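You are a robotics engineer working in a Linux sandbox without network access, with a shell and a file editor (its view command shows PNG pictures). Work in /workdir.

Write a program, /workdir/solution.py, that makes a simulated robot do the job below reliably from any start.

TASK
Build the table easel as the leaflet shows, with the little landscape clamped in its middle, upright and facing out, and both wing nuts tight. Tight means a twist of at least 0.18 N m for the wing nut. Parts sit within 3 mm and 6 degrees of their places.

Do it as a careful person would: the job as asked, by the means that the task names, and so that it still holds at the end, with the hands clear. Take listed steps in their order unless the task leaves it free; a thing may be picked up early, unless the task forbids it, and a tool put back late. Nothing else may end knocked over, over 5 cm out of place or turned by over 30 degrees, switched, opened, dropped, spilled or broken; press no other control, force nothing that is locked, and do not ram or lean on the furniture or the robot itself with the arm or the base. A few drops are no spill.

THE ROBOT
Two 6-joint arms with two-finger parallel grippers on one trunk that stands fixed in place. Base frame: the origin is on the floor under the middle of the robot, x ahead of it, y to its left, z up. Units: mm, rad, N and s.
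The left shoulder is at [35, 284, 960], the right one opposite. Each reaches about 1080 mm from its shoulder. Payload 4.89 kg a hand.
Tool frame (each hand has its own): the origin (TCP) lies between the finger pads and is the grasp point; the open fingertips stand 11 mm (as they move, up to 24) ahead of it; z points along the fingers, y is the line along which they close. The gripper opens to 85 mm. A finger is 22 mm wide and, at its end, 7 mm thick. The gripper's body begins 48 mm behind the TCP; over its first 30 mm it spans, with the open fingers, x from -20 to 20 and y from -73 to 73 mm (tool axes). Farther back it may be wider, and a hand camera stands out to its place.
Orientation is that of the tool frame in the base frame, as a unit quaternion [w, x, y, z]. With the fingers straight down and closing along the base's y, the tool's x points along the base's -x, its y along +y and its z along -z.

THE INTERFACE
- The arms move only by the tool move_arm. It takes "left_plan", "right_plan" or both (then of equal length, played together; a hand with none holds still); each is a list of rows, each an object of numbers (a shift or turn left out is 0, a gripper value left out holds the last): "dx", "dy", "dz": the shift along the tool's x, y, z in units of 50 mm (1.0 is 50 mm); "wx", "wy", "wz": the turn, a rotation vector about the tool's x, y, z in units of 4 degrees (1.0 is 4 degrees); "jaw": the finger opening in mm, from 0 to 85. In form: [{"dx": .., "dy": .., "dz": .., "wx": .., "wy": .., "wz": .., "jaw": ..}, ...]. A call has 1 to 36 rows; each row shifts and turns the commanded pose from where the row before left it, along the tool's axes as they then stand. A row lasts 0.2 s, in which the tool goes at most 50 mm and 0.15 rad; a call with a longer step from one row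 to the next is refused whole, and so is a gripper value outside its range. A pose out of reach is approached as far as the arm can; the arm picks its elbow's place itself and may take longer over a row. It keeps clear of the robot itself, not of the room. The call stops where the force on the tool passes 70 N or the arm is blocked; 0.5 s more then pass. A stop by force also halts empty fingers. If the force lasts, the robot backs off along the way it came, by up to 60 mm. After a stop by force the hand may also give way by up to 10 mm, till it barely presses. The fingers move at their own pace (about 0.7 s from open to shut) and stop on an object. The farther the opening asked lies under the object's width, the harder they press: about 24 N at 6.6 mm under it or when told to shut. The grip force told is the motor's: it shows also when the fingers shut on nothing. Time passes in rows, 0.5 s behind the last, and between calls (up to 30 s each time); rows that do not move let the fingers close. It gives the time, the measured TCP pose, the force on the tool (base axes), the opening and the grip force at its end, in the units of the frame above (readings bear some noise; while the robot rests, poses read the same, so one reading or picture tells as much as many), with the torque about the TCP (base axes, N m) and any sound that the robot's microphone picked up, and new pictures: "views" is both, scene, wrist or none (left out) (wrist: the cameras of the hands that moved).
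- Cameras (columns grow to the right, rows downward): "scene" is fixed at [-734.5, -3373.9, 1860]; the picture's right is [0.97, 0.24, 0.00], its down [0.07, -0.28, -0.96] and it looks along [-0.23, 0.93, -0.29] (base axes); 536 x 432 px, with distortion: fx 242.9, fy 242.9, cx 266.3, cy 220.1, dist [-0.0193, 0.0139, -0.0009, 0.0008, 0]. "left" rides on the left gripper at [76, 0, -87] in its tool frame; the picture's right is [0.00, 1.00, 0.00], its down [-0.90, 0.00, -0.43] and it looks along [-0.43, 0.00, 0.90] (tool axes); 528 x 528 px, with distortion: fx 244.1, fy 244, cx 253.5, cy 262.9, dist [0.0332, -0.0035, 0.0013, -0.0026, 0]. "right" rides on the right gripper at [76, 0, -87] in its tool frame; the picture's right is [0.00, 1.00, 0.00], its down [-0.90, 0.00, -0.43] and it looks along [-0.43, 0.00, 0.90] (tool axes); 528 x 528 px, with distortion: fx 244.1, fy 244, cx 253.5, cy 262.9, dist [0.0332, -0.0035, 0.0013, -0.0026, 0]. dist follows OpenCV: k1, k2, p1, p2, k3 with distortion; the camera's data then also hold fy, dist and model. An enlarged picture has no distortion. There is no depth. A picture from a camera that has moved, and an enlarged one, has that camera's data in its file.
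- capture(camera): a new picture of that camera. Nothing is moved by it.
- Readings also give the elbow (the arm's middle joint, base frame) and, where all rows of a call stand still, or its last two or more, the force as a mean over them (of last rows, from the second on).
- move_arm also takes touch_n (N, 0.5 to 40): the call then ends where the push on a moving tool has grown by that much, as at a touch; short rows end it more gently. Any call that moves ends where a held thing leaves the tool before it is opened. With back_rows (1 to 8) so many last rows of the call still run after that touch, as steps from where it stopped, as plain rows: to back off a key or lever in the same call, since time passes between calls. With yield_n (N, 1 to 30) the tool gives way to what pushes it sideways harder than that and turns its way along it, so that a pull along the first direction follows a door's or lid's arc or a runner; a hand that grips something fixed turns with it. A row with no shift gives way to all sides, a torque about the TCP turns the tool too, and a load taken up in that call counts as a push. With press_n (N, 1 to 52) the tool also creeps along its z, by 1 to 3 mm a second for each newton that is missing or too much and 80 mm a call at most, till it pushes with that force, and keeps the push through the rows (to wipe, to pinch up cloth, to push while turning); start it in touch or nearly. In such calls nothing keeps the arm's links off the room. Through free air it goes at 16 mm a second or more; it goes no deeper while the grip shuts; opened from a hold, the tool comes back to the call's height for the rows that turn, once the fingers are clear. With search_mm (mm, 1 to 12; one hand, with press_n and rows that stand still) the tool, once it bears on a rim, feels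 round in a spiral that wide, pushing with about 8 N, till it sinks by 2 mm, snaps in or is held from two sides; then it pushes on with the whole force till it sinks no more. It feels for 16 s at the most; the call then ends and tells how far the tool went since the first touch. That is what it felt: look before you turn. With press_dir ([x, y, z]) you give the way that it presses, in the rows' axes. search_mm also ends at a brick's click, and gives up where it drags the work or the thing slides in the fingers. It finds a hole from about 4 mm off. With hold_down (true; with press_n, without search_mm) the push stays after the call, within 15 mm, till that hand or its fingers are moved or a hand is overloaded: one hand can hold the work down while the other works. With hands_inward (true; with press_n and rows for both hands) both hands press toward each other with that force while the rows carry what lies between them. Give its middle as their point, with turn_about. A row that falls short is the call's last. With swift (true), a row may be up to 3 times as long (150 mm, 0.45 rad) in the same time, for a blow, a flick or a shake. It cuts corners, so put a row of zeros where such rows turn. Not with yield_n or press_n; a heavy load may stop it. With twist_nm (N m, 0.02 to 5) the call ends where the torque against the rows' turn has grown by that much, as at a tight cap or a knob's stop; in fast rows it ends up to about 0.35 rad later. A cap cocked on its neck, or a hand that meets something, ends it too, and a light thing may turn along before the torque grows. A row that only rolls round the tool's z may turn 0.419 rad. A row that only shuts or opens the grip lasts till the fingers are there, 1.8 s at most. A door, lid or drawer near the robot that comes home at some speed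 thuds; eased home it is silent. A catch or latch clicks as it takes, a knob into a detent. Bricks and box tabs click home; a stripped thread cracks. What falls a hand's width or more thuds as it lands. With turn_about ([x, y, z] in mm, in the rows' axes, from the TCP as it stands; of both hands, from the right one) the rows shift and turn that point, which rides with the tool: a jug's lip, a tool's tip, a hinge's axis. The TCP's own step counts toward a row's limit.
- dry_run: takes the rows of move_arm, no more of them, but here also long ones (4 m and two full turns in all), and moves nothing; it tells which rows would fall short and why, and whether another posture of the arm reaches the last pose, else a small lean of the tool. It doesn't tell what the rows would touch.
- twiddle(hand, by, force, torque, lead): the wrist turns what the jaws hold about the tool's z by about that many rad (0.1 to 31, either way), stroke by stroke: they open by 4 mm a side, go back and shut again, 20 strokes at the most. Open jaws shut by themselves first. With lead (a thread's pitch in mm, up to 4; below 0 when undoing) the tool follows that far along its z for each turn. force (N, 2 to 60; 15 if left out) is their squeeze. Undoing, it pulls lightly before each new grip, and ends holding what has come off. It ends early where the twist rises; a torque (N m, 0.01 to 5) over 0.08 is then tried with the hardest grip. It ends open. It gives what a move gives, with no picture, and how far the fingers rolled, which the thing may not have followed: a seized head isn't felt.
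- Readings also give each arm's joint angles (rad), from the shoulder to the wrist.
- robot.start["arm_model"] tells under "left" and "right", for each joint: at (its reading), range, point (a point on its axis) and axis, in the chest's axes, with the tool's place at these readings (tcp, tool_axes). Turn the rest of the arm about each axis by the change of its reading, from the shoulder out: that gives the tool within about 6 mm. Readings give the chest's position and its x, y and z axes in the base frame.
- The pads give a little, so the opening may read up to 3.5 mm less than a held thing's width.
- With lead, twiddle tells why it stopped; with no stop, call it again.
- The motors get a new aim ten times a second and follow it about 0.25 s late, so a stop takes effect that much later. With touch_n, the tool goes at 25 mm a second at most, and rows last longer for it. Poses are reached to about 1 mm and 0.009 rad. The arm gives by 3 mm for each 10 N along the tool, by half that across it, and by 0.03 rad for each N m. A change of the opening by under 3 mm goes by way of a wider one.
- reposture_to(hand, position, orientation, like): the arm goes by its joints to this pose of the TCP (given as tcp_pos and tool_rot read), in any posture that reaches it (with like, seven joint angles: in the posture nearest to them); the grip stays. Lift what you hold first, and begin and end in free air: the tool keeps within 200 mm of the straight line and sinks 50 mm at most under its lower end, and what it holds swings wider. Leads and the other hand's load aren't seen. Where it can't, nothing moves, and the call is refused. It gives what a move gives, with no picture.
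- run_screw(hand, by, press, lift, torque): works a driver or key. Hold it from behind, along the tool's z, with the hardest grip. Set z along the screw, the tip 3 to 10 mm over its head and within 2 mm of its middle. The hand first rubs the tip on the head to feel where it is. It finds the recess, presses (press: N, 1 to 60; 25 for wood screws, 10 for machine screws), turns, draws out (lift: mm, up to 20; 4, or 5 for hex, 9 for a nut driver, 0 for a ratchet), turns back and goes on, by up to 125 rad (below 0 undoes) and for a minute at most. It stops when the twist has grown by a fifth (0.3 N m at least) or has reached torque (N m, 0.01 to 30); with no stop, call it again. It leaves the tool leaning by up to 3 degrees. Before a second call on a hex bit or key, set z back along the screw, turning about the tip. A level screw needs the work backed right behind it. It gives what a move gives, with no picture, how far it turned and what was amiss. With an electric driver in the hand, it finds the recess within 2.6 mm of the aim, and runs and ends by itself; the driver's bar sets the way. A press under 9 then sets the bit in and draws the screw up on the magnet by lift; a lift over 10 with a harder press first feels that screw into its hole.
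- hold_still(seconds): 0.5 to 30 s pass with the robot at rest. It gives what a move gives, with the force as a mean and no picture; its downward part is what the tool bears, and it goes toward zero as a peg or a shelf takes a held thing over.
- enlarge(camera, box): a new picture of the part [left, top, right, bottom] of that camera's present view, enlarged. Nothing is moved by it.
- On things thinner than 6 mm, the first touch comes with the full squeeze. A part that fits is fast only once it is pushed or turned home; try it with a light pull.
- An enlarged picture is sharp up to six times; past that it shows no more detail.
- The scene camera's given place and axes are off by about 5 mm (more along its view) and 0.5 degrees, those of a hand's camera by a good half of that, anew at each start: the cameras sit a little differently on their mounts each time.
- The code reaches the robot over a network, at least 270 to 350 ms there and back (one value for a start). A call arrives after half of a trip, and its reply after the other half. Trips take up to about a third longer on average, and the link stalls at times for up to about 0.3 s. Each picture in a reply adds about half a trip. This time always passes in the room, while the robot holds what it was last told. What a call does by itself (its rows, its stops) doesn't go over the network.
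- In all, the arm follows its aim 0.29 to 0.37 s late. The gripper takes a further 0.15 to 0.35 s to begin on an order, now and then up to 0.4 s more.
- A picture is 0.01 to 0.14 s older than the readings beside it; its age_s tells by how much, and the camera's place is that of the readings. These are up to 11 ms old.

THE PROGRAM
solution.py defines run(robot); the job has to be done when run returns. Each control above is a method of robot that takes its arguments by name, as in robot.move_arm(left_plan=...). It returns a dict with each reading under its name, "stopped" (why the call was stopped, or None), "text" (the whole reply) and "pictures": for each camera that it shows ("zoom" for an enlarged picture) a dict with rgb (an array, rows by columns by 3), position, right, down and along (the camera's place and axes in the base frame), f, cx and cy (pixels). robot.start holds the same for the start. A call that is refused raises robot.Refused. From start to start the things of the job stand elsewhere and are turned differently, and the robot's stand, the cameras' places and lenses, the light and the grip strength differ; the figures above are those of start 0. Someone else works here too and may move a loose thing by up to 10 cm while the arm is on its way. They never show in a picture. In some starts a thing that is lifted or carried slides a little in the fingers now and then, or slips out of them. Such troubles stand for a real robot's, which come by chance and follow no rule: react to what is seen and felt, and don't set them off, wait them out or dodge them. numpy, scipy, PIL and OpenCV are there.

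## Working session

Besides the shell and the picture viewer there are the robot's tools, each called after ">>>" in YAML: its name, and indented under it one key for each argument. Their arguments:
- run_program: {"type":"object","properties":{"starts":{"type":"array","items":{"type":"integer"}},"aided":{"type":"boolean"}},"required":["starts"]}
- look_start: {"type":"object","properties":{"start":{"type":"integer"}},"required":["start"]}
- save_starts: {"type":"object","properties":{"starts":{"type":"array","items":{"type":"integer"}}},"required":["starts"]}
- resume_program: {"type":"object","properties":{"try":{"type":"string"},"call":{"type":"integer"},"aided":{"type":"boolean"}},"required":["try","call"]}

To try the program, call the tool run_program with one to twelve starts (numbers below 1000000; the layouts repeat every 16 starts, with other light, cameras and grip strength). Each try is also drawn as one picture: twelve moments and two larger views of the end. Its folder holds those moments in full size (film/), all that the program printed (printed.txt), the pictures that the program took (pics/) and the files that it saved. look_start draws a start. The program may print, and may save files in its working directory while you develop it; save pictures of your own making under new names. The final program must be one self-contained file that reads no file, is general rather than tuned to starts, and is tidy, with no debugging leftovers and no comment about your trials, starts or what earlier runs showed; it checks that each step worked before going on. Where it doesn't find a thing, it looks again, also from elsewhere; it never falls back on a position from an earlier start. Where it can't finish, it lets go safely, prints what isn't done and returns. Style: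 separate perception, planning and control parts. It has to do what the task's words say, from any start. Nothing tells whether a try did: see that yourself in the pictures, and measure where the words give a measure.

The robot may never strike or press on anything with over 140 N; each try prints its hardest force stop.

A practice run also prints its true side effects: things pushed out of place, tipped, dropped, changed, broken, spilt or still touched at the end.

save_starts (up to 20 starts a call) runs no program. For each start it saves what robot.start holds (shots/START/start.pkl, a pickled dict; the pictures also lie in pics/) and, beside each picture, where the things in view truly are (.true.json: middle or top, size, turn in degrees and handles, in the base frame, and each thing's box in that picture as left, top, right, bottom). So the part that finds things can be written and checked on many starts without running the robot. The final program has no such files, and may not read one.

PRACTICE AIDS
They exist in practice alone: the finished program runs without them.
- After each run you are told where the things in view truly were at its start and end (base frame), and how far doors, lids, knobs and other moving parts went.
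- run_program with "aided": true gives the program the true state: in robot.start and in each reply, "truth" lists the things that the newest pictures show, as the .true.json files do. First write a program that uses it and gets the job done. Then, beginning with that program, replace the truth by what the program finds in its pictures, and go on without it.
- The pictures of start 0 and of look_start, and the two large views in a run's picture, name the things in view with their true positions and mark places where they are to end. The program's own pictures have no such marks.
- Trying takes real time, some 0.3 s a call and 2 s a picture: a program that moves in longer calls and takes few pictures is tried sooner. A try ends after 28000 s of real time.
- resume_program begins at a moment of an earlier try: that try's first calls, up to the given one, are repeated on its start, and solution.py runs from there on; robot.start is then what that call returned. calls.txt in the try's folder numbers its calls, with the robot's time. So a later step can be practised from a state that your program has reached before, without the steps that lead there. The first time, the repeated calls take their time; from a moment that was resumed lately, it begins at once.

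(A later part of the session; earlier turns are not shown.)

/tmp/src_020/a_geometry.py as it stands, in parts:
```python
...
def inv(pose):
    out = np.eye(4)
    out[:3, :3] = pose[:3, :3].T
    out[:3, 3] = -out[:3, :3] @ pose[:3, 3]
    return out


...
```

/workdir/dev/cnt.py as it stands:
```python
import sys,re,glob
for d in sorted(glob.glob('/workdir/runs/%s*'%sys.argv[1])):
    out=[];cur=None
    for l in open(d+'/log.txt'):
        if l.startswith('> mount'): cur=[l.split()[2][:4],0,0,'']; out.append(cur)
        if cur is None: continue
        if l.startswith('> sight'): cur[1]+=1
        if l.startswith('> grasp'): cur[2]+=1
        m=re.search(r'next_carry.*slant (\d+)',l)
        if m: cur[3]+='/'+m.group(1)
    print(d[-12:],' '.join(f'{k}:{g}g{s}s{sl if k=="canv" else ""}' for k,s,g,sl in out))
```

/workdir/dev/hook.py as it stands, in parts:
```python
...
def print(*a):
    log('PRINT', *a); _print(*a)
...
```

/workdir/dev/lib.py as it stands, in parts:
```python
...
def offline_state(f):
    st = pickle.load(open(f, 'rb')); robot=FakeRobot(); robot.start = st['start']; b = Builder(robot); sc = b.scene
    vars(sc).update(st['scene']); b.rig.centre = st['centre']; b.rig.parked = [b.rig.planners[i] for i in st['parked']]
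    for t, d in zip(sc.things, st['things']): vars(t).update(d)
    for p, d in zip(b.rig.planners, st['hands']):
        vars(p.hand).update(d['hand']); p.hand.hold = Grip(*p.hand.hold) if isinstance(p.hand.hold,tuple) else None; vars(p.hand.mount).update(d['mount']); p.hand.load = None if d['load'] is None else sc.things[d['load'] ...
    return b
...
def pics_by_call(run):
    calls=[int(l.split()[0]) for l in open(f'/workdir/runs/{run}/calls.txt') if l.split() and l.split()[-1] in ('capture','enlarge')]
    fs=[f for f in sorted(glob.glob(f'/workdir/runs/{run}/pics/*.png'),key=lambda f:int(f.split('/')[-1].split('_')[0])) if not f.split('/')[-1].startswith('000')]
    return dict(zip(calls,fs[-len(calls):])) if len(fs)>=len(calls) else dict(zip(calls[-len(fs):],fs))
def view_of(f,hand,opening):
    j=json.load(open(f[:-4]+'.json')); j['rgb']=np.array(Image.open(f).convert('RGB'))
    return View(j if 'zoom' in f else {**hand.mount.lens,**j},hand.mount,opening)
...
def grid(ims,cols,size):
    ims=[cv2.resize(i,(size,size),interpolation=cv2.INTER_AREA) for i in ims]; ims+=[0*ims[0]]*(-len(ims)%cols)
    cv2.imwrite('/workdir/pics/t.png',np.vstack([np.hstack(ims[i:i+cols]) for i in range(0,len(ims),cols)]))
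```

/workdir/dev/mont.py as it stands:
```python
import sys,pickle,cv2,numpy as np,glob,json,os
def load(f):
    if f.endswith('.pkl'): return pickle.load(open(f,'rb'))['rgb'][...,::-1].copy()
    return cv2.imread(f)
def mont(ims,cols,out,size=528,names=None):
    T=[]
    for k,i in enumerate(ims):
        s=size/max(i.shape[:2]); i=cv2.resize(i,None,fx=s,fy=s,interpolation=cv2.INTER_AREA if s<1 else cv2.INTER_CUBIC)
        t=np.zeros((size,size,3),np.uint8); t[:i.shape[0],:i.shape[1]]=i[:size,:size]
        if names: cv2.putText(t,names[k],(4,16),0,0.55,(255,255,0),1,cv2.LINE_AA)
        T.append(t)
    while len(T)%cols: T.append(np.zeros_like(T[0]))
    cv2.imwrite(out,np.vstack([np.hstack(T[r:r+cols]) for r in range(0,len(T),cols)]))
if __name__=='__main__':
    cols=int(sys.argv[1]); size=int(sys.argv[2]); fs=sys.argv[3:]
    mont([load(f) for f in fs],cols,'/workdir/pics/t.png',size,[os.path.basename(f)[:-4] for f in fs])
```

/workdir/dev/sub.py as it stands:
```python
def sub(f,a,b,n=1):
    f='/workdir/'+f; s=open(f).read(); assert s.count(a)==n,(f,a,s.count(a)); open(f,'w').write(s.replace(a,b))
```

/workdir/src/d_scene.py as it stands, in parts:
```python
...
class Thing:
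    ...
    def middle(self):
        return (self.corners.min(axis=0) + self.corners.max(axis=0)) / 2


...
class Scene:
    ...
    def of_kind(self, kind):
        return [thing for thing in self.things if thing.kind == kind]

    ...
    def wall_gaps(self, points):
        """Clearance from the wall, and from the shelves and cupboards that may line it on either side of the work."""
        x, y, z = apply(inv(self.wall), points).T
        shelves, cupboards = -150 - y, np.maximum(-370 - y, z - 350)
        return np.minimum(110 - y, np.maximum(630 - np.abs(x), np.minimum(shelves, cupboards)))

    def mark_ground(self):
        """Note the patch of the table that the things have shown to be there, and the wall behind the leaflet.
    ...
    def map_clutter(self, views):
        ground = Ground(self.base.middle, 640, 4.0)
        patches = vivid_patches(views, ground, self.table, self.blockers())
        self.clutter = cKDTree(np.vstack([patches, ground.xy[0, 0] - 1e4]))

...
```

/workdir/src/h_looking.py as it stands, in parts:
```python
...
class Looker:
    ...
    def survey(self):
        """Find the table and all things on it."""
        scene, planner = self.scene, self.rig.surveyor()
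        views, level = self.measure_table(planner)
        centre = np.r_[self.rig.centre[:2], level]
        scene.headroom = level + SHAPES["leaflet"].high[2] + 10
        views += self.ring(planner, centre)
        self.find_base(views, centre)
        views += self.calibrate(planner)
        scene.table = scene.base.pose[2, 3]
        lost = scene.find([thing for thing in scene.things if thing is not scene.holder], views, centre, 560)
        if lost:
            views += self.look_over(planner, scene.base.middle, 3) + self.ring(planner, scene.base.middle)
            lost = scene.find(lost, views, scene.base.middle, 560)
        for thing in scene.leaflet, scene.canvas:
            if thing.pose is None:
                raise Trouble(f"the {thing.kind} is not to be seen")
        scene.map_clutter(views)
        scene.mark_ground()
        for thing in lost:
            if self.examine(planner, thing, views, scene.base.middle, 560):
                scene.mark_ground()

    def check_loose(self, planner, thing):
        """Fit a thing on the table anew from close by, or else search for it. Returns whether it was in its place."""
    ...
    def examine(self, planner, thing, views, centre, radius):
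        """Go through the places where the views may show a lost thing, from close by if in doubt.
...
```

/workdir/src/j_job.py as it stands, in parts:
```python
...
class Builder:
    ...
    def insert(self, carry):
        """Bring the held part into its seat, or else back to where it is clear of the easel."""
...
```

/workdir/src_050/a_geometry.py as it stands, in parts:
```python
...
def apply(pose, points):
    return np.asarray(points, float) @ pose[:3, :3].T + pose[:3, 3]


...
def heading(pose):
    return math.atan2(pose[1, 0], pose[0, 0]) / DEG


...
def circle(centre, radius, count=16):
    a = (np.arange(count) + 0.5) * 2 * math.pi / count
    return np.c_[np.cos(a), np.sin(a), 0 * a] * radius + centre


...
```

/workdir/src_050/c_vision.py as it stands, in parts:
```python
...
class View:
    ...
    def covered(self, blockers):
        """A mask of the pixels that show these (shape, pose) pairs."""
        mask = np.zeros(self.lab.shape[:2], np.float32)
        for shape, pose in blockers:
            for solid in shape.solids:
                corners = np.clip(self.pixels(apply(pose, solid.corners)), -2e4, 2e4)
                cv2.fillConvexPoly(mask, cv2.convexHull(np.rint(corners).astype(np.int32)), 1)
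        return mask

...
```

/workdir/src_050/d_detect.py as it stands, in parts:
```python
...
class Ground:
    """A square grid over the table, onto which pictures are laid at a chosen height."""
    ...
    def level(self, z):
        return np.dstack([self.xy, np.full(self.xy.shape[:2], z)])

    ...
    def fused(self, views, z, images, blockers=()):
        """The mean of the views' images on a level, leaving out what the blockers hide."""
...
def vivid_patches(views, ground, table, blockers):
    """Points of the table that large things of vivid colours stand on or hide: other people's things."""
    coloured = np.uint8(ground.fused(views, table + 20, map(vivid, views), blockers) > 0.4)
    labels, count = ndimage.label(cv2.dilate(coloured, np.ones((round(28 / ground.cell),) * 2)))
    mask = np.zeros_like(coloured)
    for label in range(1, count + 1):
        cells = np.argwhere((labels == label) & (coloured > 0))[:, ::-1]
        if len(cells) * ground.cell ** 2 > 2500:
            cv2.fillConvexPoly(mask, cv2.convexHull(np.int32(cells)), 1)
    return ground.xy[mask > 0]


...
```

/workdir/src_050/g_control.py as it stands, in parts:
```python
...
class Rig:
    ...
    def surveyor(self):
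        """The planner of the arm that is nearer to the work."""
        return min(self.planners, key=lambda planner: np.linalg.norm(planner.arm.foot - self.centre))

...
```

>>> run_program:
  starts: [231,232,233,234,235,236,237,238,239,240,241,242]
  aided: true

```text
start 231: the program ran to its end; ended at 766 s after 284 calls; force stops 0; side effects: none; picture: runs/053_start231/film.png
truly, at the start (base frame, mm): easel base middle [684.0, 37.0, 741.0], turned -51.0 degrees; easel upright middle [552.0, 126.0, 727.0], turned -46.0 degrees; easel upright middle [523.0, 215.0, 727.0], turned -51.0 degrees; dark easel ledge middle [469.0, -66.0, 735.0], turned -45.0 degrees; little landscape middle [910.0, -64.0, 791.0], turned -44.0 degrees; pale easel clamp middle [857.0, -172.0, 732.0], turned -61.0 degrees; head rail middle [695.0, -171.0, 727.0], turned -141.0 degrees; wing nut middle [555.0, -13.0, 729.0], turned -41.0 degrees; wing nut middle [775.0, -228.0, 729.0], turned -28.0 degrees; brass thumb nut middle [829.0, -349.0, 735.0], turned -45.0 degrees; leaflet middle [908.0, 179.0, 853.0], turned -38.0 degrees; brass thumb nut middle [866.0, -387.0, 735.0], turned -45.0 degrees; fittings board middle [885.0, -406.0, 728.0], turned -45.0 degrees; orange oil study middle [965.0, -348.0, 776.0], turned -45.0 degrees; canvas holder middle [910.0, -64.0, 730.0], turned -44.0 degrees; fibre washer middle [903.0, -424.0, 739.0], turned -45.0 degrees
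truly, at the end (base frame, mm): easel base middle [680.0, 38.0, 741.0], turned -51.0 degrees; easel upright middle [646.0, 81.0, 859.0], turned -51.0 degrees; easel upright middle [714.0, -5.0, 859.0], turned -51.0 degrees; dark easel ledge middle [673.0, 32.0, 797.0], turned -51.0 degrees; little landscape middle [665.0, 25.0, 863.0], turned -51.0 degrees; pale easel clamp middle [671.0, 31.0, 933.0], turned -51.0 degrees; head rail middle [679.0, 38.0, 978.0], turned 128.0 degrees; wing nut middle [645.0, 80.0, 994.0], turned 155.0 degrees; wing nut middle [713.0, -5.0, 994.0], turned 137.0 degrees
The easel is built.
calls 284 cpu 38 real 542

start 232: the program ran to its end; ended at 713 s after 256 calls; force stops 0; side effects: none; picture: runs/053_start232/film.png
truly, at the start (base frame, mm): easel base middle [524.0, -506.0, 741.0], turned -91.0 degrees; easel upright middle [448.0, -367.0, 727.0], turned -90.0 degrees; easel upright middle [481.0, -297.0, 727.0], turned -99.0 degrees; dark easel ledge middle [325.0, -508.0, 735.0], turned 108.0 degrees; little landscape middle [578.0, -719.0, 791.0], turned -89.0 degrees; pale easel clamp middle [474.0, -724.0, 732.0], turned 87.0 degrees; head rail middle [377.0, -763.0, 727.0], turned -99.0 degrees; wing nut middle [316.0, -820.0, 729.0], turned 18.0 degrees; wing nut middle [302.0, -720.0, 729.0], turned 124.0 degrees; brass thumb nut middle [339.0, -936.0, 735.0], turned -90.0 degrees; brass thumb nut middle [339.0, -883.0, 735.0], turned -90.0 degrees; fibre washer middle [339.0, -988.0, 739.0], turned -90.0 degrees; fittings board middle [339.0, -963.0, 728.0], turned -90.0 degrees; fibre washer middle [339.0, -1038.0, 739.0], turned -90.0 degrees; orange oil study middle [436.0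, -978.0, 776.0], turned -90.0 degrees; green oil study middle [472.0, -978.0, 776.0], turned -90.0 degrees
truly, at the end (base frame, mm): easel base middle [522.0, -504.0, 741.0], turned -91.0 degrees; easel upright middle [523.0, -449.0, 859.0], turned -91.0 degrees; easel upright middle [520.0, -559.0, 859.0], turned 89.0 degrees; dark easel ledge middle [513.0, -504.0, 797.0], turned -91.0 degrees; little landscape middle [502.0, -502.0, 863.0], turned -91.0 degrees; pale easel clamp middle [511.0, -504.0, 933.0], turned -91.0 degrees; head rail middle [522.0, -505.0, 978.0], turned 88.0 degrees; wing nut middle [523.0, -449.0, 994.0], turned 88.0 degrees; wing nut middle [520.0, -559.0, 994.0], turned -93.0 degrees
The easel is built.
calls 256 cpu 41 real 519

start 233: the program ran to its end; ended at 539 s after 180 calls; force stops 0; side effects: none; picture: runs/053_start233/film.png
truly, at the start (base frame, mm): easel base middle [682.0, 34.0, 741.0], turned 31.0 degrees; easel upright middle [520.0, 90.0, 727.0], turned -42.0 degrees; easel upright middle [493.0, 146.0, 727.0], turned -44.0 degrees; dark easel ledge middle [545.0, -105.0, 735.0], turned -42.0 degrees; little landscape middle [934.0, -92.0, 791.0], turned -40.0 degrees; pale easel clamp middle [860.0, -176.0, 732.0], turned 126.0 degrees; head rail middle [780.0, -218.0, 727.0], turned -47.0 degrees; wing nut middle [719.0, -320.0, 729.0], turned -54.0 degrees; wing nut middle [652.0, -208.0, 729.0], turned 111.0 degrees; brass thumb nut middle [829.0, -349.0, 735.0], turned -45.0 degrees; brass thumb nut middle [866.0, -387.0, 735.0], turned -45.0 degrees; fittings board middle [885.0, -406.0, 728.0], turned -45.0 degrees; fibre washer middle [903.0, -424.0, 739.0], turned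 -45.0 degrees; orange oil study middle [965.0, -348.0, 776.0], turned -45.0 degrees; green oil study middle [990.0, -322.0, 776.0], turned -45.0 degrees; fibre washer middle [938.0, -459.0, 739.0], turned -45.0 degrees
truly, at the end (base frame, mm): easel base middle [683.0, 32.0, 741.0], turned 31.0 degrees; easel upright middle [730.0, 61.0, 859.0], turned 31.0 degrees; easel upright middle [636.0, 4.0, 859.0], turned 31.0 degrees; dark easel ledge middle [679.0, 40.0, 797.0], turned -149.0 degrees; little landscape middle [447.0, 78.0, 728.0], turned -121.0 degrees; pale easel clamp middle [860.0, -176.0, 732.0], turned 126.0 degrees; head rail middle [780.0, -218.0, 727.0], turned -47.0 degrees; wing nut middle [719.0, -320.0, 729.0], turned -54.0 degrees; wing nut middle [652.0, -208.0, 729.0], turned 111.0 degrees
the canvas slipped out of the fingers
no hand can get at the canvas
no hand can get at the canvas
no hand can get at the canvas
no hand can get at the canvas
no hand can get at the canvas
no hand can get at the canvas
the canvas could not be mounted
Not done: 1 x canvas not mounted; 1 x clamp not mounted; 1 x rail not mounted; 2 x nut not mounted
calls 180 cpu 142 real 468

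start 234: the program ran to its end; ended at 949 s after 348 calls; force stops 0; side effects: none; picture: runs/053_start234/film.png
truly, at the start (base frame, mm): easel base middle [691.0, 38.0, 741.0], turned -36.0 degrees; easel upright middle [544.0, 121.0, 727.0], turned -46.0 degrees; easel upright middle [544.0, 223.0, 727.0], turned -41.0 degrees; dark easel ledge middle [555.0, -95.0, 735.0], turned 140.0 degrees; little landscape middle [930.0, -62.0, 791.0], turned -38.0 degrees; pale easel clamp middle [812.0, -142.0, 732.0], turned -45.0 degrees; head rail middle [777.0, -249.0, 727.0], turned -65.0 degrees; wing nut middle [835.0, -65.0, 729.0], turned -88.0 degrees; wing nut middle [656.0, -247.0, 729.0], turned 67.0 degrees; brass thumb nut middle [829.0, -349.0, 735.0], turned -45.0 degrees; brass thumb nut middle [866.0, -387.0, 735.0], turned -45.0 degrees; fittings board middle [885.0, -406.0, 728.0], turned -45.0 degrees; fibre washer middle [903.0, -424.0, 739.0], turned -45.0 degrees; orange oil study middle [965.0, -348.0, 776.0], turned -45.0 degrees; fibre washer middle [938.0, -459.0, 739.0], turned -45.0 degrees; green oil study middle [990.0, -322.0, 776.0], turned -45.0 degrees
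truly, at the end (base frame, mm): easel base middle [687.0, 38.0, 741.0], turned -37.0 degrees; easel upright middle [644.0, 71.0, 859.0], turned -37.0 degrees; easel upright middle [731.0, 5.0, 859.0], turned 143.0 degrees; dark easel ledge middle [682.0, 31.0, 797.0], turned -37.0 degrees; little landscape middle [674.0, 23.0, 863.0], turned -37.0 degrees; pale easel clamp middle [681.0, 29.0, 933.0], turned -37.0 degrees; head rail middle [687.0, 38.0, 978.0], turned 144.0 degrees; wing nut middle [644.0, 70.0, 994.0], turned -58.0 degrees; wing nut middle [731.0, 5.0, 994.0], turned -40.0 degrees
the nut slipped out of the fingers
The easel is built.
calls 348 cpu 59 real 648

start 235: the program ran to its end; ended at 800 s after 284 calls; force stops 0; side effects: none; picture: runs/053_start235/film.png
truly, at the start (base frame, mm): easel base middle [449.0, -446.0, 741.0], turned -88.0 degrees; easel upright middle [401.0, -296.0, 727.0], turned -89.0 degrees; easel upright middle [460.0, -232.0, 727.0], turned -89.0 degrees; dark easel ledge middle [245.0, -440.0, 735.0], turned -88.0 degrees; little landscape middle [596.0, -621.0, 791.0], turned -80.0 degrees; pale easel clamp middle [458.0, -716.0, 732.0], turned -76.0 degrees; head rail middle [317.0, -714.0, 727.0], turned -104.0 degrees; wing nut middle [319.0, -595.0, 729.0], turned 161.0 degrees; wing nut middle [231.0, -733.0, 729.0], turned 144.0 degrees; fibre washer middle [289.0, -938.0, 739.0], turned -90.0 degrees; brass thumb nut middle [289.0, -886.0, 735.0], turned -90.0 degrees; orange oil study middle [386.0, -928.0, 776.0], turned -90.0 degrees; fibre washer middle [289.0, -988.0, 739.0], turned -90.0 degrees; brass thumb nut middle [289.0, -833.0, 735.0], turned -90.0 degrees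; fittings board middle [289.0, -913.0, 728.0], turned -90.0 degrees; green oil study middle [422.0, -928.0, 776.0], turned -90.0 degrees
truly, at the end (base frame, mm): easel base middle [451.0, -446.0, 741.0], turned -88.0 degrees; easel upright middle [452.0, -500.0, 859.0], turned 92.0 degrees; easel upright middle [448.0, -391.0, 859.0], turned -88.0 degrees; dark easel ledge middle [442.0, -446.0, 797.0], turned -88.0 degrees; little landscape middle [430.0, -446.0, 863.0], turned -88.0 degrees; pale easel clamp middle [440.0, -446.0, 933.0], turned -88.0 degrees; head rail middle [450.0, -446.0, 978.0], turned 92.0 degrees; wing nut middle [452.0, -500.0, 994.0], turned -78.0 degrees; wing nut middle [448.0, -392.0, 994.0], turned 87.0 degrees
The easel is built.
calls 284 cpu 43 real 545

start 236: the program ran to its end; ended at 886 s after 329 calls; force stops 0; side effects: none; picture: runs/053_start236/film.png
truly, at the start (base frame, mm): easel base middle [687.0, 57.0, 741.0], turned -41.0 degrees; easel upright middle [544.0, 123.0, 727.0], turned -44.0 degrees; easel upright middle [553.0, 218.0, 727.0], turned -46.0 degrees; dark easel ledge middle [589.0, -88.0, 735.0], turned -40.0 degrees; little landscape middle [955.0, -34.0, 791.0], turned -48.0 degrees; pale easel clamp middle [867.0, -150.0, 732.0], turned -48.0 degrees; head rail middle [762.0, -221.0, 727.0], turned -42.0 degrees; wing nut middle [734.0, -307.0, 729.0], turned -133.0 degrees; wing nut middle [845.0, -38.0, 729.0], turned -38.0 degrees; leaflet middle [914.0, 224.0, 853.0], turned -47.0 degrees; brass thumb nut middle [829.0, -349.0, 735.0], turned -45.0 degrees; brass thumb nut middle [866.0, -386.0, 735.0], turned -45.0 degrees; fittings board middle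 [885.0, -406.0, 728.0], turned -45.0 degrees; fibre washer middle [903.0, -423.0, 739.0], turned -45.0 degrees; orange oil study middle [965.0, -348.0, 776.0], turned -45.0 degrees
truly, at the end (base frame, mm): easel base middle [687.0, 54.0, 741.0], turned -40.0 degrees; easel upright middle [645.0, 89.0, 859.0], turned 140.0 degrees; easel upright middle [729.0, 18.0, 859.0], turned 140.0 degrees; dark easel ledge middle [682.0, 47.0, 797.0], turned -40.0 degrees; little landscape middle [675.0, 38.0, 863.0], turned -40.0 degrees; pale easel clamp middle [680.0, 46.0, 933.0], turned -40.0 degrees; head rail middle [687.0, 53.0, 978.0], turned 139.0 degrees; wing nut middle [729.0, 18.0, 994.0], turned 137.0 degrees; wing nut middle [645.0, 89.0, 994.0], turned -160.0 degrees
The easel is built.
calls 329 cpu 43 real 591

start 237: the program ran to its end; ended at 812 s after 301 calls; force stops 0; side effects: none; picture: runs/053_start237/film.png
truly, at the start (base frame, mm): easel base middle [707.0, 46.0, 741.0], turned 32.0 degrees; easel upright middle [560.0, 125.0, 727.0], turned -43.0 degrees; easel upright middle [445.0, 139.0, 727.0], turned -46.0 degrees; dark easel ledge middle [582.0, -123.0, 735.0], turned -41.0 degrees; little landscape middle [942.0, -66.0, 791.0], turned -33.0 degrees; pale easel clamp middle [825.0, -163.0, 732.0], turned -46.0 degrees; head rail middle [745.0, -244.0, 727.0], turned -49.0 degrees; wing nut middle [704.0, -284.0, 729.0], turned -158.0 degrees; wing nut middle [750.0, -368.0, 729.0], turned -27.0 degrees; leaflet middle [875.0, 243.0, 853.0], turned -40.0 degrees; brass thumb nut middle [829.0, -349.0, 735.0], turned -45.0 degrees; brass thumb nut middle [866.0, -387.0, 735.0], turned -45.0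 degrees; fittings board middle [885.0, -406.0, 728.0], turned -45.0 degrees; fibre washer middle [903.0, -424.0, 739.0], turned -45.0 degrees; orange oil study middle [965.0, -348.0, 776.0], turned -45.0 degrees; green oil study middle [990.0, -322.0, 776.0], turned -45.0 degrees
truly, at the end (base frame, mm): easel base middle [709.0, 44.0, 741.0], turned 31.0 degrees; easel upright middle [662.0, 16.0, 859.0], turned 31.0 degrees; easel upright middle [755.0, 72.0, 859.0], turned 31.0 degrees; dark easel ledge middle [704.0, 51.0, 797.0], turned -149.0 degrees; little landscape middle [699.0, 62.0, 863.0], turned -149.0 degrees; pale easel clamp middle [703.0, 53.0, 933.0], turned -149.0 degrees; head rail middle [708.0, 45.0, 978.0], turned 31.0 degrees; wing nut middle [755.0, 72.0, 994.0], turned -35.0 degrees; wing nut middle [662.0, 16.0, 994.0], turned 148.0 degrees
The easel is built.
calls 301 cpu 40 real 560

start 238: the program ran to its end; ended at 866 s after 307 calls; force stops 0; side effects: none; picture: runs/053_start238/film.png
truly, at the start (base frame, mm): easel base middle [425.0, -508.0, 741.0], turned 104.0 degrees; easel upright middle [370.0, -347.0, 727.0], turned -90.0 degrees; easel upright middle [315.0, -295.0, 727.0], turned -91.0 degrees; dark easel ledge middle [262.0, -606.0, 735.0], turned -90.0 degrees; little landscape middle [484.0, -735.0, 791.0], turned -90.0 degrees; pale easel clamp middle [365.0, -787.0, 732.0], turned -116.0 degrees; head rail middle [548.0, -734.0, 727.0], turned 98.0 degrees; wing nut middle [188.0, -663.0, 729.0], turned 102.0 degrees; wing nut middle [183.0, -767.0, 729.0], turned -65.0 degrees; leaflet middle [725.0, -514.0, 853.0], turned -87.0 degrees
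truly, at the end (base frame, mm): easel base middle [424.0, -506.0, 741.0], turned 97.0 degrees; easel upright middle [430.0, -560.0, 860.0], turned 97.0 degrees; easel upright middle [416.0, -452.0, 859.0], turned 97.0 degrees; dark easel ledge middle [415.0, -507.0, 797.0], turned -83.0 degrees; little landscape middle [403.0, -508.0, 862.0], turned -83.0 degrees; pale easel clamp middle [412.0, -507.0, 933.0], turned -83.0 degrees; head rail middle [421.0, -506.0, 978.0], turned -83.0 degrees; wing nut middle [415.0, -452.0, 994.0], turned 119.0 degrees; wing nut middle [429.0, -560.0, 994.0], turned 87.0 degrees
The easel is built.
calls 307 cpu 46 real 590

start 239: the program ran to its end; ended at 810 s after 311 calls; force stops 0; side effects: none; picture: runs/053_start239/film.png
truly, at the start (base frame, mm): easel base middle [476.0, -500.0, 741.0], turned -90.0 degrees; easel upright middle [415.0, -352.0, 727.0], turned -88.0 degrees; easel upright middle [402.0, -277.0, 727.0], turned -87.0 degrees; dark easel ledge middle [284.0, -529.0, 735.0], turned -69.0 degrees; little landscape middle [568.0, -762.0, 791.0], turned -81.0 degrees; pale easel clamp middle [457.0, -715.0, 732.0], turned -116.0 degrees; head rail middle [237.0, -752.0, 727.0], turned 79.0 degrees; wing nut middle [335.0, -742.0, 729.0], turned -59.0 degrees; wing nut middle [426.0, -839.0, 729.0], turned -103.0 degrees; leaflet middle [769.0, -496.0, 853.0], turned -92.0 degrees; tall glass middle [748.0, 351.0, 975.0], turned -90.0 degrees; canvas holder middle [568.0, -762.0, 730.0], turned -81.0 degrees
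truly, at the end (base frame, mm): easel base middle [475.0, -501.0, 741.0], turned -94.0 degrees; easel upright middle [471.0, -556.0, 859.0], turned 85.0 degrees; easel upright middle [480.0, -447.0, 860.0], turned 86.0 degrees; dark easel ledge middle [467.0, -501.0, 797.0], turned -94.0 degrees; little landscape middle [456.0, -501.0, 863.0], turned -94.0 degrees; pale easel clamp middle [466.0, -500.0, 933.0], turned -95.0 degrees; head rail middle [475.0, -501.0, 978.0], turned -94.0 degrees; wing nut middle [481.0, -447.0, 994.0], turned 83.0 degrees; wing nut middle [472.0, -555.0, 994.0], turned -158.0 degrees
The easel is built.
calls 311 cpu 40 real 576

start 240: the program ran to its end; ended at 778 s after 273 calls; force stops 0; side effects: none; picture: runs/053_start240/film.png
truly, at the start (base frame, mm): easel base middle [694.0, 40.0, 741.0], turned -40.0 degrees; easel upright middle [537.0, 112.0, 727.0], turned -49.0 degrees; easel upright middle [448.0, 138.0, 727.0], turned -44.0 degrees; dark easel ledge middle [562.0, -71.0, 735.0], turned -30.0 degrees; little landscape middle [897.0, -72.0, 791.0], turned -56.0 degrees; pale easel clamp middle [802.0, -156.0, 732.0], turned -43.0 degrees; head rail middle [703.0, -225.0, 727.0], turned -51.0 degrees; wing nut middle [898.0, -264.0, 729.0], turned 57.0 degrees; wing nut middle [902.0, -197.0, 729.0], turned 46.0 degrees; leaflet middle [886.0, 231.0, 853.0], turned -47.0 degrees; brass thumb nut middle [829.0, -349.0, 735.0], turned -45.0 degrees; brass thumb nut middle [866.0, -387.0, 735.0], turned -45.0 degrees; fittings board middle [885.0, -406.0, 728.0], turned -45.0 degrees; fibre washer middle [903.0, -424.0, 739.0], turned -45.0 degrees; orange oil study middle [965.0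, -348.0, 776.0], turned -45.0 degrees
truly, at the end (base frame, mm): easel base middle [695.0, 42.0, 741.0], turned -40.0 degrees; easel upright middle [653.0, 77.0, 859.0], turned -41.0 degrees; easel upright middle [736.0, 6.0, 859.0], turned -41.0 degrees; dark easel ledge middle [689.0, 35.0, 797.0], turned -41.0 degrees; little landscape middle [683.0, 25.0, 863.0], turned -41.0 degrees; pale easel clamp middle [688.0, 33.0, 933.0], turned -41.0 degrees; head rail middle [695.0, 40.0, 978.0], turned 138.0 degrees; wing nut middle [898.0, -264.0, 729.0], turned 57.0 degrees; wing nut middle [736.0, 5.0, 994.0], turned -40.0 degrees
the canvas slipped out of the fingers
no hand can get at the nut
no hand can get at the nut
no hand can get at the nut
no hand can get at the nut
no hand can get at the nut
no hand can get at the nut
the nut could not be mounted
Not done: 1 x nut not mounted
calls 273 cpu 111 real 576

start 241: the program ran to its end; ended at 777 s after 301 calls; force stops 0; side effects: none; picture: runs/053_start241/film.png
truly, at the start (base frame, mm): easel base middle [667.0, 28.0, 741.0], turned -50.0 degrees; easel upright middle [522.0, 99.0, 727.0], turned -44.0 degrees; easel upright middle [504.0, 182.0, 727.0], turned -41.0 degrees; dark easel ledge middle [562.0, -115.0, 735.0], turned -48.0 degrees; little landscape middle [864.0, -86.0, 791.0], turned -42.0 degrees; pale easel clamp middle [847.0, -192.0, 732.0], turned -47.0 degrees; head rail middle [748.0, -216.0, 727.0], turned -44.0 degrees; wing nut middle [827.0, 74.0, 729.0], turned 33.0 degrees; wing nut middle [694.0, -272.0, 729.0], turned 174.0 degrees; brass thumb nut middle [829.0, -349.0, 735.0], turned -45.0 degrees; leaflet middle [896.0, 240.0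, 853.0], turned -39.0 degrees; brass thumb nut middle [866.0, -387.0, 735.0], turned -45.0 degrees; fittings board middle [885.0, -406.0, 728.0], turned -45.0 degrees; fibre washer middle [903.0, -424.0, 739.0], turned -45.0 degrees; orange oil study middle [965.0, -348.0, 776.0], turned -45.0 degrees; canvas holder middle [864.0, -86.0, 730.0], turned -42.0 degrees
truly, at the end (base frame, mm): easel base middle [667.0, 25.0, 741.0], turned -50.0 degrees; easel upright middle [631.0, 67.0, 859.0], turned -50.0 degrees; easel upright middle [702.0, -16.0, 859.0], turned -50.0 degrees; dark easel ledge middle [660.0, 20.0, 797.0], turned -50.0 degrees; little landscape middle [652.0, 12.0, 863.0], turned -50.0 degrees; pale easel clamp middle [659.0, 19.0, 933.0], turned -50.0 degrees; head rail middle [666.0, 26.0, 978.0], turned 132.0 degrees; wing nut middle [702.0, -16.0, 994.0], turned -75.0 degrees; wing nut middle [631.0, 67.0, 994.0], turned -23.0 degrees
The easel is built.
calls 301 cpu 38 real 555

start 242: the program ran to its end; ended at 771 s after 313 calls; force stops 0; side effects: none; picture: runs/053_start242/film.png
truly, at the start (base frame, mm): easel base middle [497.0, -467.0, 741.0], turned -89.0 degrees; easel upright middle [374.0, -327.0, 727.0], turned -89.0 degrees; easel upright middle [409.0, -229.0, 727.0], turned -85.0 degrees; dark easel ledge middle [338.0, -489.0, 735.0], turned -96.0 degrees; little landscape middle [541.0, -680.0, 791.0], turned -86.0 degrees; pale easel clamp middle [424.0, -675.0, 732.0], turned -90.0 degrees; head rail middle [304.0, -670.0, 727.0], turned 158.0 degrees; wing nut middle [294.0, -754.0, 729.0], turned 170.0 degrees; wing nut middle [471.0, -790.0, 729.0], turned -48.0 degrees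; canvas holder middle [541.0, -680.0, 730.0], turned -86.0 degrees; leaflet middle [730.0, -429.0, 853.0], turned -98.0 degrees
truly, at the end (base frame, mm): easel base middle [494.0, -469.0, 741.0], turned -89.0 degrees; easel upright middle [493.0, -415.0, 859.0], turned -89.0 degrees; dark easel ledge middle [486.0, -470.0, 797.0], turned -89.0 degrees; little landscape middle [474.0, -470.0, 863.0], turned -89.0 degrees; pale easel clamp middle [484.0, -470.0, 933.0], turned -89.0 degrees; head rail middle [493.0, -469.0, 978.0], turned -89.0 degrees; wing nut middle [495.0, -524.0, 994.0], turned -87.0 degrees; wing nut middle [493.0, -415.0, 994.0], turned 104.0 degrees
The easel is built.
calls 313 cpu 42 real 552
```

```bash
cd /workdir/dev && grep -E "leant" ../runs/053*/log.txt | cut -c1-200; python3 cnt.py 053; cat > q1.py <<'EOF'
from lib import *
ims=[]
for run in ('053_start240','051_start224'):
    b=offline_state(sorted(glob.glob(f'/workdir/runs/{run}/state_*.pkl'),key=lambda f:int(f.split('_')[-1][:-4]))[0]); sc=b.scene
    for t in sc.of_kind('nut'): print(run,t.middle,'clutter',sc.clutter.query(t.middle[:2])[0],'wall',sc.wall_gaps(t.middle[None]),heading(sc.wall))
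    hand=b.rig.surveyor().hand; V=[view_of(f,hand,85) for n,f in pics_by_call(run).items() if n<29 and 'zoom' not in f]
    g=Ground(np.array([880,-230,720]),260,0.8); im=np.dstack([g.fused(V,735,[np.float32(v.lens['rgb'][...,c]) for v in V]) for c in (2,1,0)]).clip(0,255).astype(np.uint8).copy()
    for p in sc.clutter.data: cv2.circle(im,tuple(np.clip((p-g.xy[0,0])/0.8,-1e4,1e4).astype(int).tolist()),1,(255,0,255),-1)
    ims.append(im)
grid(ims,2,650)
EOF
OMP_NUM_THREADS=1 python3 q1.py
```

```text
053_start231 upri:1g1s upri:1g1s ledg:1g1s canv:1g1s/15/15 clam:1g1s rail:1g1s nut:1g1s nut:1g1s
053_start232 upri:1g1s upri:1g1s ledg:1g1s canv:1g1s/0 clam:1g1s rail:1g1s nut:1g1s nut:1g1s
053_start233 upri:1g1s upri:1g1s ledg:1g1s canv:2g0s/30/0
053_start234 upri:1g1s upri:1g1s ledg:1g1s canv:2g1s/15/0 clam:1g1s rail:1g1s nut:1g1s nut:3g1s
053_start235 upri:1g1s upri:1g1s ledg:2g1s canv:1g1s/0 clam:1g1s rail:1g1s nut:1g1s nut:1g1s
053_start236 upri:1g1s upri:1g2s ledg:1g1s canv:3g1s/30/0 clam:1g1s rail:1g1s nut:1g1s nut:2g1s
053_start237 upri:1g1s upri:1g1s ledg:1g1s canv:2g1s/30/0 clam:1g1s rail:1g1s nut:1g1s nut:2g1s
053_start238 upri:1g1s upri:1g1s ledg:2g1s canv:1g1s/0 clam:1g1s rail:1g1s nut:1g1s nut:2g1s
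053_start239 upri:1g1s upri:1g1s ledg:2g1s canv:1g1s/0 clam:1g1s rail:1g1s nut:1g1s nut:2g1s
053_start240 upri:1g1s upri:1g1s ledg:1g1s canv:2g1s/15/15 clam:1g1s rail:1g1s nut:2g1s nut:0g0s
053_start241 upri:1g1s upri:1g1s ledg:1g1s canv:1g1s/0 clam:1g1s rail:1g1s nut:1g1s nut:1g1s
053_start242 upri:1g1s upri:1g1s ledg:2g1s canv:2g1s/0 clam:1g1s rail:1g1s nut:1g1s nut:1g1s
053_start240 [ 901.41 -197.19  730.31] clutter 53.56972536879588 wall [315.33] -45.27383281433247
053_start240 [ 897.29 -264.53  730.31] clutter 3.4620560334462103 wall [270.4] -45.27383281433247
051_start224 [ 901.49 -196.47  729.85] clutter 69.88768608731749 wall [315.69] -45.282201915843515
051_start224 [ 897.54 -263.27  729.85] clutter 28.24959379393567 wall [271.] -45.282201915843515
```

View /workdir/pics/t.png

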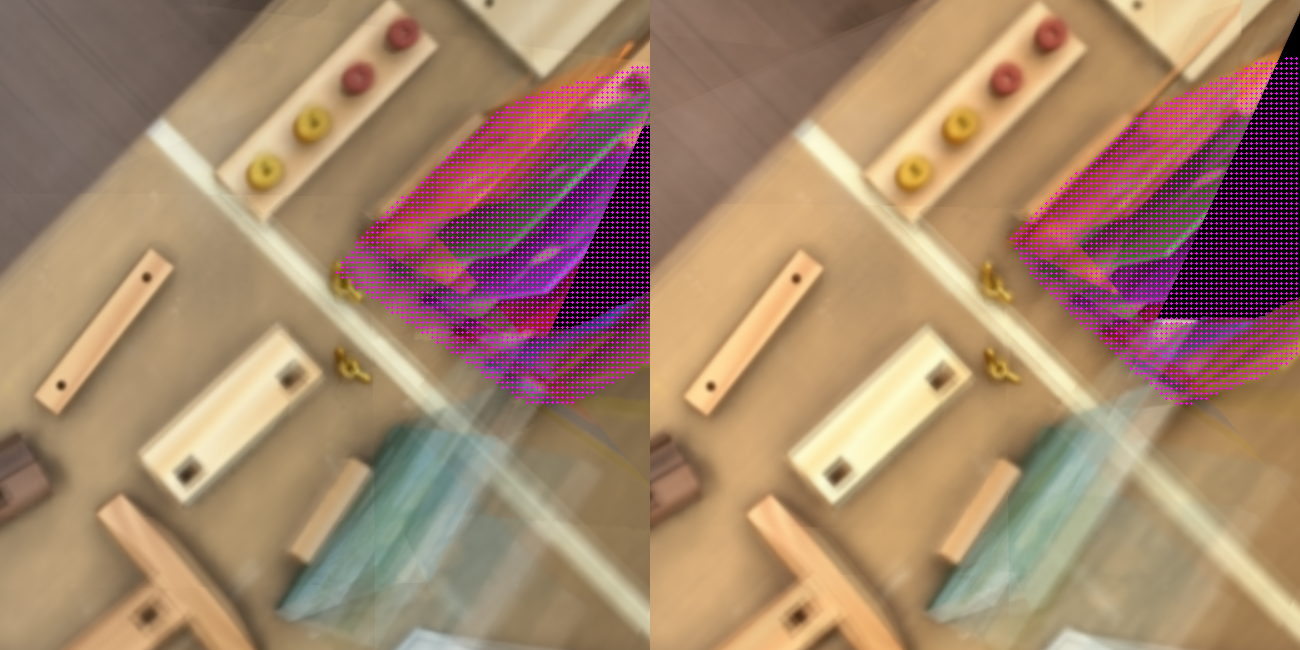

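```bash
cd /workdir && cat > /tmp/ed.py <<'EOF'
import sys; sys.path.insert(0,'/workdir/dev')
from sub import sub
sub('src/d_detect.py','''    labels, count = ndimage.label(''','''    for shape, pose in blockers:
        spots = apply(inv(pose), ground.level(table + 10))
        coloured[np.maximum(shape.low - spots, spots - shape.high).max(axis=2) < 18] = 0
    labels, count = ndimage.label(''')
sub('src/h_looking.py','''        scene.map_clutter(views)
        scene.mark_ground()
        for thing in lost:
            if self.examine(planner, thing, views, scene.base.middle, 560):
                scene.mark_ground()
''','''        scene.map_clutter(views)
        scene.mark_ground()
        for thing in lost:
            if self.examine(planner, thing, views, scene.base.middle, 560):
                scene.map_clutter(views)
                scene.mark_ground()
''')
EOF
python3 /tmp/ed.py; cd dev; grep -l -i canvas e*.py r*.py w*.py x.py n*.py | while read f; do echo "== $f"; head -c 300 $f; echo; done; grep -n -A14 "canvas slipped" ../runs/053_start233/log.txt | cut -c1-250; ls ../runs/053_start233/state*; grep -n -A8 "no hand" ../runs/053_start233/log.txt | head -12 | cut -c1-200
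```

```text
== e10.py
# whole job, with the canvas believed reversed and the easel believed elsewhere before the clamp
b.looker.survey(); b.scene.face_out(); sc = b.scene
col = Scene.colouring; blind = [False]
Scene.colouring = lambda self, thing, pose, views: None if blind[0] and thing is sc.canvas else col(self, thing,
== e11.py
# lay the canvas flat on a free place
b.looker.survey(); b.scene.face_out(); sc = b.scene
for kind in ('upright', 'ledge'):
    while sc.open_seats(kind): b.mount(kind)
th = sc.canvas
def truth(): return [{k: t[k] for k in ('centre', 'yaw', 'tilt')} for t in robot.truth if t['name'] == 'little lands
== e12.py
G = dict(globals()); exec(open('/workdir/dev/tip.py').read(), G); tipping, options = G['tipping'], G['options']
sc = b.scene; th = sc.canvas
def truth(hand):
    hand.picture(); return [t for t in robot.truth if t['name'] == 'little landscape'][0]
def show(hand, tag):
    t = truth(hand); log('RESUL
== e13.py
G = dict(globals()); exec(open('/workdir/dev/tip.py').read(), G); tipping, options = G['tipping'], G['options']
sc = b.scene; th = sc.canvas
def truth(hand):
    hand.picture(); return [t for t in robot.truth if t['name'] == 'little landscape'][0]
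def show(hand, tag):
    t = truth(hand); log('RESUL
== e14.py
G = dict(globals()); exec(open('/workdir/dev/tip.py').read(), G); tipping, options = G['tipping'], G['options']
sc = b.scene; th = sc.canvas
def truth(hand):
    hand.picture(); return [t for t in robot.truth if t['name'] == 'little landscape'][0]
def show(hand, tag):
    t = truth(hand); log('RESUL
== e15.py
b.looker.survey(); b.scene.face_out()
for kind in ORDER[:2]:
    while b.scene.open_seats(kind): b.mount(kind)
def rec(planner):
    hand = planner.hand; thing, hand.load = hand.load, None
    hand.grip(hand.hold.opening); near = (hand.tool @ hand.held)[:3, 3]; n0 = robot.n
    V = b.looker.look_ove
== e2.py
def run(robot):
    st={'last':robot.start}
    L=Arm(robot,'left',st); Rr=Arm(robot,'right',st)
    B=frame((694,40),-40)
    look(L,B(0,0,42),-130,210); zoom_at(L,B(0,0,30),125,'base_top'); zoom_at(L,B(-50,0,42),30,'base_m1'); zoom_at(L,B(50,0,42),30,'base_m2')
    look(L,B(0,0,20),-220,260,62); z
== e7.py
b.looker.survey(); b.scene.face_out(); sc = b.scene; sc.holder_empty = False
rng = np.random.default_rng(int(abs(b.rig.centre[0] * 10)))
def truth(th):
    return [t for t in robot.truth if t['name'] == NAMES[th.kind]]
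def drop(th, h):
    picks = [p for p in b.chooser.picks(th) if p.planner.hand.ca
== r2.py
from lib import *
for run in ('040_start104','040_start110'):
    fs=sorted(glob.glob(f'/workdir/runs/{run}/state_*.pkl'),key=lambda f:int(f.split('_')[-1][:-4]))
    for f,kind in zip(fs,['upright','upright','ledge','canvas','clamp','rail','nut','nut']):
        b=offline_state(f); sc=b.scene; ch=b
== x.py
exec(open('/workdir/dev/lib.py').read())
run='021_start12'
b=offline_state(f'/workdir/runs/{run}/state_30.pkl'); sc=b.scene
V=run_views(run,b); print(len(V))
sc.canvas.pose=None
g=Ground(np.r_[b.rig.centre[:2],sc.table],560)
for p in outline_places(sc.canvas.shape,shift(z=6),np.arange(0,180,2.5),V,g
188:PRINT the canvas slipped out of the fingers
189-      truth landscape [447.0, 78.0, 728.0] yaw -121.0 tilt 90 foot 720.0
190-> recover
191-  #109 t300 move_arm {'right_plan': 1} [32.0] tcp [ 525.1  -38.5 1228.8] F [ 0.4 -0.5  0.1] T [ 1. -1.  0.] gap 32.1  
192-> relocate canvas
193-  #110 t302 move_arm {'right_plan': 5}  tcp [ 510.5  -43.2 1143.2] F [ 0.2 -0.1 -0.3] T [1. 0. 3.] gap 32.1  
194-  #112 t308 move_arm {'right_plan': 22}  tcp [519.8 -19.9 965. ] F [-0.1  0.2  0.6] T [-1.  2. -1.] gap 32.1  
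195-    fit canvas moved [-0.1 -1.4 -0.1  2.2  0.1 -0.9] agree 0.18 vs truth [223.  -25.8 133.2] yaw -29.2 tilt 2.2/90
196-< suspects cpu 7 [(0.57, array([390.7, 112. , 728.1]), 92), (0.37, array([586.3,   4.4, 727.3]), 13), (0.33, array([414.7, 323. , 801.6]), 127)]
197-  #114 t318 move_arm {'right_plan': 4}  tcp [488.3  11.8 944.9] F [ 0.7 -0.1 -0.6] T [ 1. -1.  0.] gap 32.1  
198-     EXTRA {'2.67 times; it has an f, cx and cy of its own': ''}
199-  #116 t325 move_arm {'right_plan': 28}  tcp [460.6  65.5 971.7] F [-0.5 -0.1  0.8] T [ 0. -1. -6.] gap 32.1  
200-     EXTRA {'2.79 times; it has an f, cx and cy of its own': ''}
201-< suspects cpu 5 [(0.69, array([391.4, 111.8, 727.7]), 90), (0.21, array([395.9, 111.1, 727.9]), 50), (0.29, array([466.8, -55.8, 719.4]), 0)]
202-  #118 t333 move_arm {'right_plan': 6}  tcp [340.9 136.2 972.2] F [ 0.1  0.4 -0.6] T [-3.  0.  1.] gap 32.1  
../runs/053_start233/state_180.pkl
../runs/053_start233/state_30.pkl
../runs/053_start233/state_48.pkl
../runs/053_start233/state_65.pkl
../runs/053_start233/state_83.pkl
217:PRINT no hand can get at the canvas
218-< next_carry cpu 3 None
219-> relocate canvas
220-  #130 t372 move_arm {'right_plan': 4}  tcp [ 338.4  136.6 1016.7] F [ 0.5 -0.7 -0.4] T [ 1. -5.  0.] gap 32.1  
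221-  #132 t377 move_arm {'right_plan': 18}  tcp [433.5  64.4 965.9] F [ 0.   0.8 -0.1] T [-1. -2.  3.] gap 32.1  
222-    fit canvas moved [-0.6 -0.4 -0.   0.3 -0.3 -0.4] agree 0.14 vs truth [225.3 -28.  133.3] yaw -28.6 tilt 0.4/90
223-< suspects cpu 7 [(0.62, array([390.9, 112.7, 726.4]), 89), (0.24, array([461.4, 186.6, 728.8]), 7), (0.18, array([536. , 122.1, 719.4]), 7)]
224-  #134 t387 move_arm {'right_plan': 3}  tcp [434.7  64.9 973.4] F [ 0.   0.1 -0.3] T [-3.  0.  1.] gap 32.1  
225-     EXTRA {'2.87 times; it has an f, cx and cy of its own': ''}
--
231:PRINT no hand can get at the canvas
232-< next_carry cpu 3 None
```

```bash
cd /workdir/dev && cat > q1.py <<'EOF'
from lib import *
for run in sorted(r.split('/')[-1] for r in glob.glob('/workdir/runs/05[013]_*')):
    f=sorted(glob.glob(f'/workdir/runs/{run}/state_*.pkl'),key=lambda f:int(f.split('_')[-1][:-4]))[0]; n0=int(f.split('_')[-1][:-4])
    b=offline_state(f); sc=b.scene
    g=lambda:{t.kind[:3]+str(i):round(sc.clutter.query(apply(t.pose,t.shape.points)[:,:2])[0].min()) for i,t in enumerate(sc.things) if t.kind!='leaflet'}
    a=g(); n=sc.clutter.n
    hand=b.rig.surveyor().hand; V=[view_of(f,hand,85) for k,f in pics_by_call(run).items() if k<=n0 and 'zoom' not in f]
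    sc.map_clutter(V); c=g()
    print(run,n,sc.clutter.n,{k:(a[k],c[k]) for k in a if a[k]<50})
EOF
OMP_NUM_THREADS=1 python3 q1.py
```

```text
050_start195 3540 3542 {'can1': (39, 39)}
050_start208 4642 4709 {'nut10': (20, 20)}
050_start209 3638 3586 {'cla5': (35, 35)}
050_start210 3568 3782 {'nut10': (46, 46)}
050_start212 5027 5097 {}
050_start213 4160 4246 {'can1': (32, 35), 'nut10': (22, 22)}
050_start214 5374 5316 {'nut10': (26, 30)}
050_start215 4140 3852 {'cla5': (40, 40)}
050_start216 3208 3111 {}
050_start217 4715 4591 {'can1': (35, 35), 'cla5': (35, 35)}
050_start218 4533 4694 {}
050_start219 3205 3198 {}
051_start209 3624 3527 {'cla5': (35, 35)}
051_start220 4364 4470 {}
051_start221 4175 4205 {}
051_start222 4567 4525 {'cla5': (35, 35)}
051_start223 3702 3738 {'can1': (49, 49), 'nut10': (42, 42)}
051_start224 4598 4581 {'nut10': (21, 21)}
051_start225 4261 4254 {'cla5': (35, 35)}
051_start226 3571 3594 {'nut10': (42, 42)}
051_start227 3519 3493 {'can1': (35, 35)}
051_start228 4391 4391 {}
051_start229 4549 4570 {'can1': (32, 32), 'nut10': (19, 19)}
051_start230 4123 4103 {'nut10': (29, 29)}
053_start231 4740 4600 {'cla5': (37, 37)}
053_start232 2792 2845 {}
053_start233 4653 4415 {'can1': (35, 35), 'cla5': (38, 38)}
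053_start234 4269 4172 {}
053_start235 3444 3444 {}
053_start236 4468 4428 {'cla5': (49, 49)}
053_start237 4260 4260 {}
053_start238 3467 3467 {'cla5': (35, 35)}
053_start239 3551 3551 {'can1': (49, 49), 'nut10': (38, 38)}
053_start240 4807 5599 {'nut9': (46, 63), 'nut10': (0, 21)}
053_start241 4122 4122 {'cla5': (35, 35)}
053_start242 4654 4687 {'nut9': (46, 46)}
```

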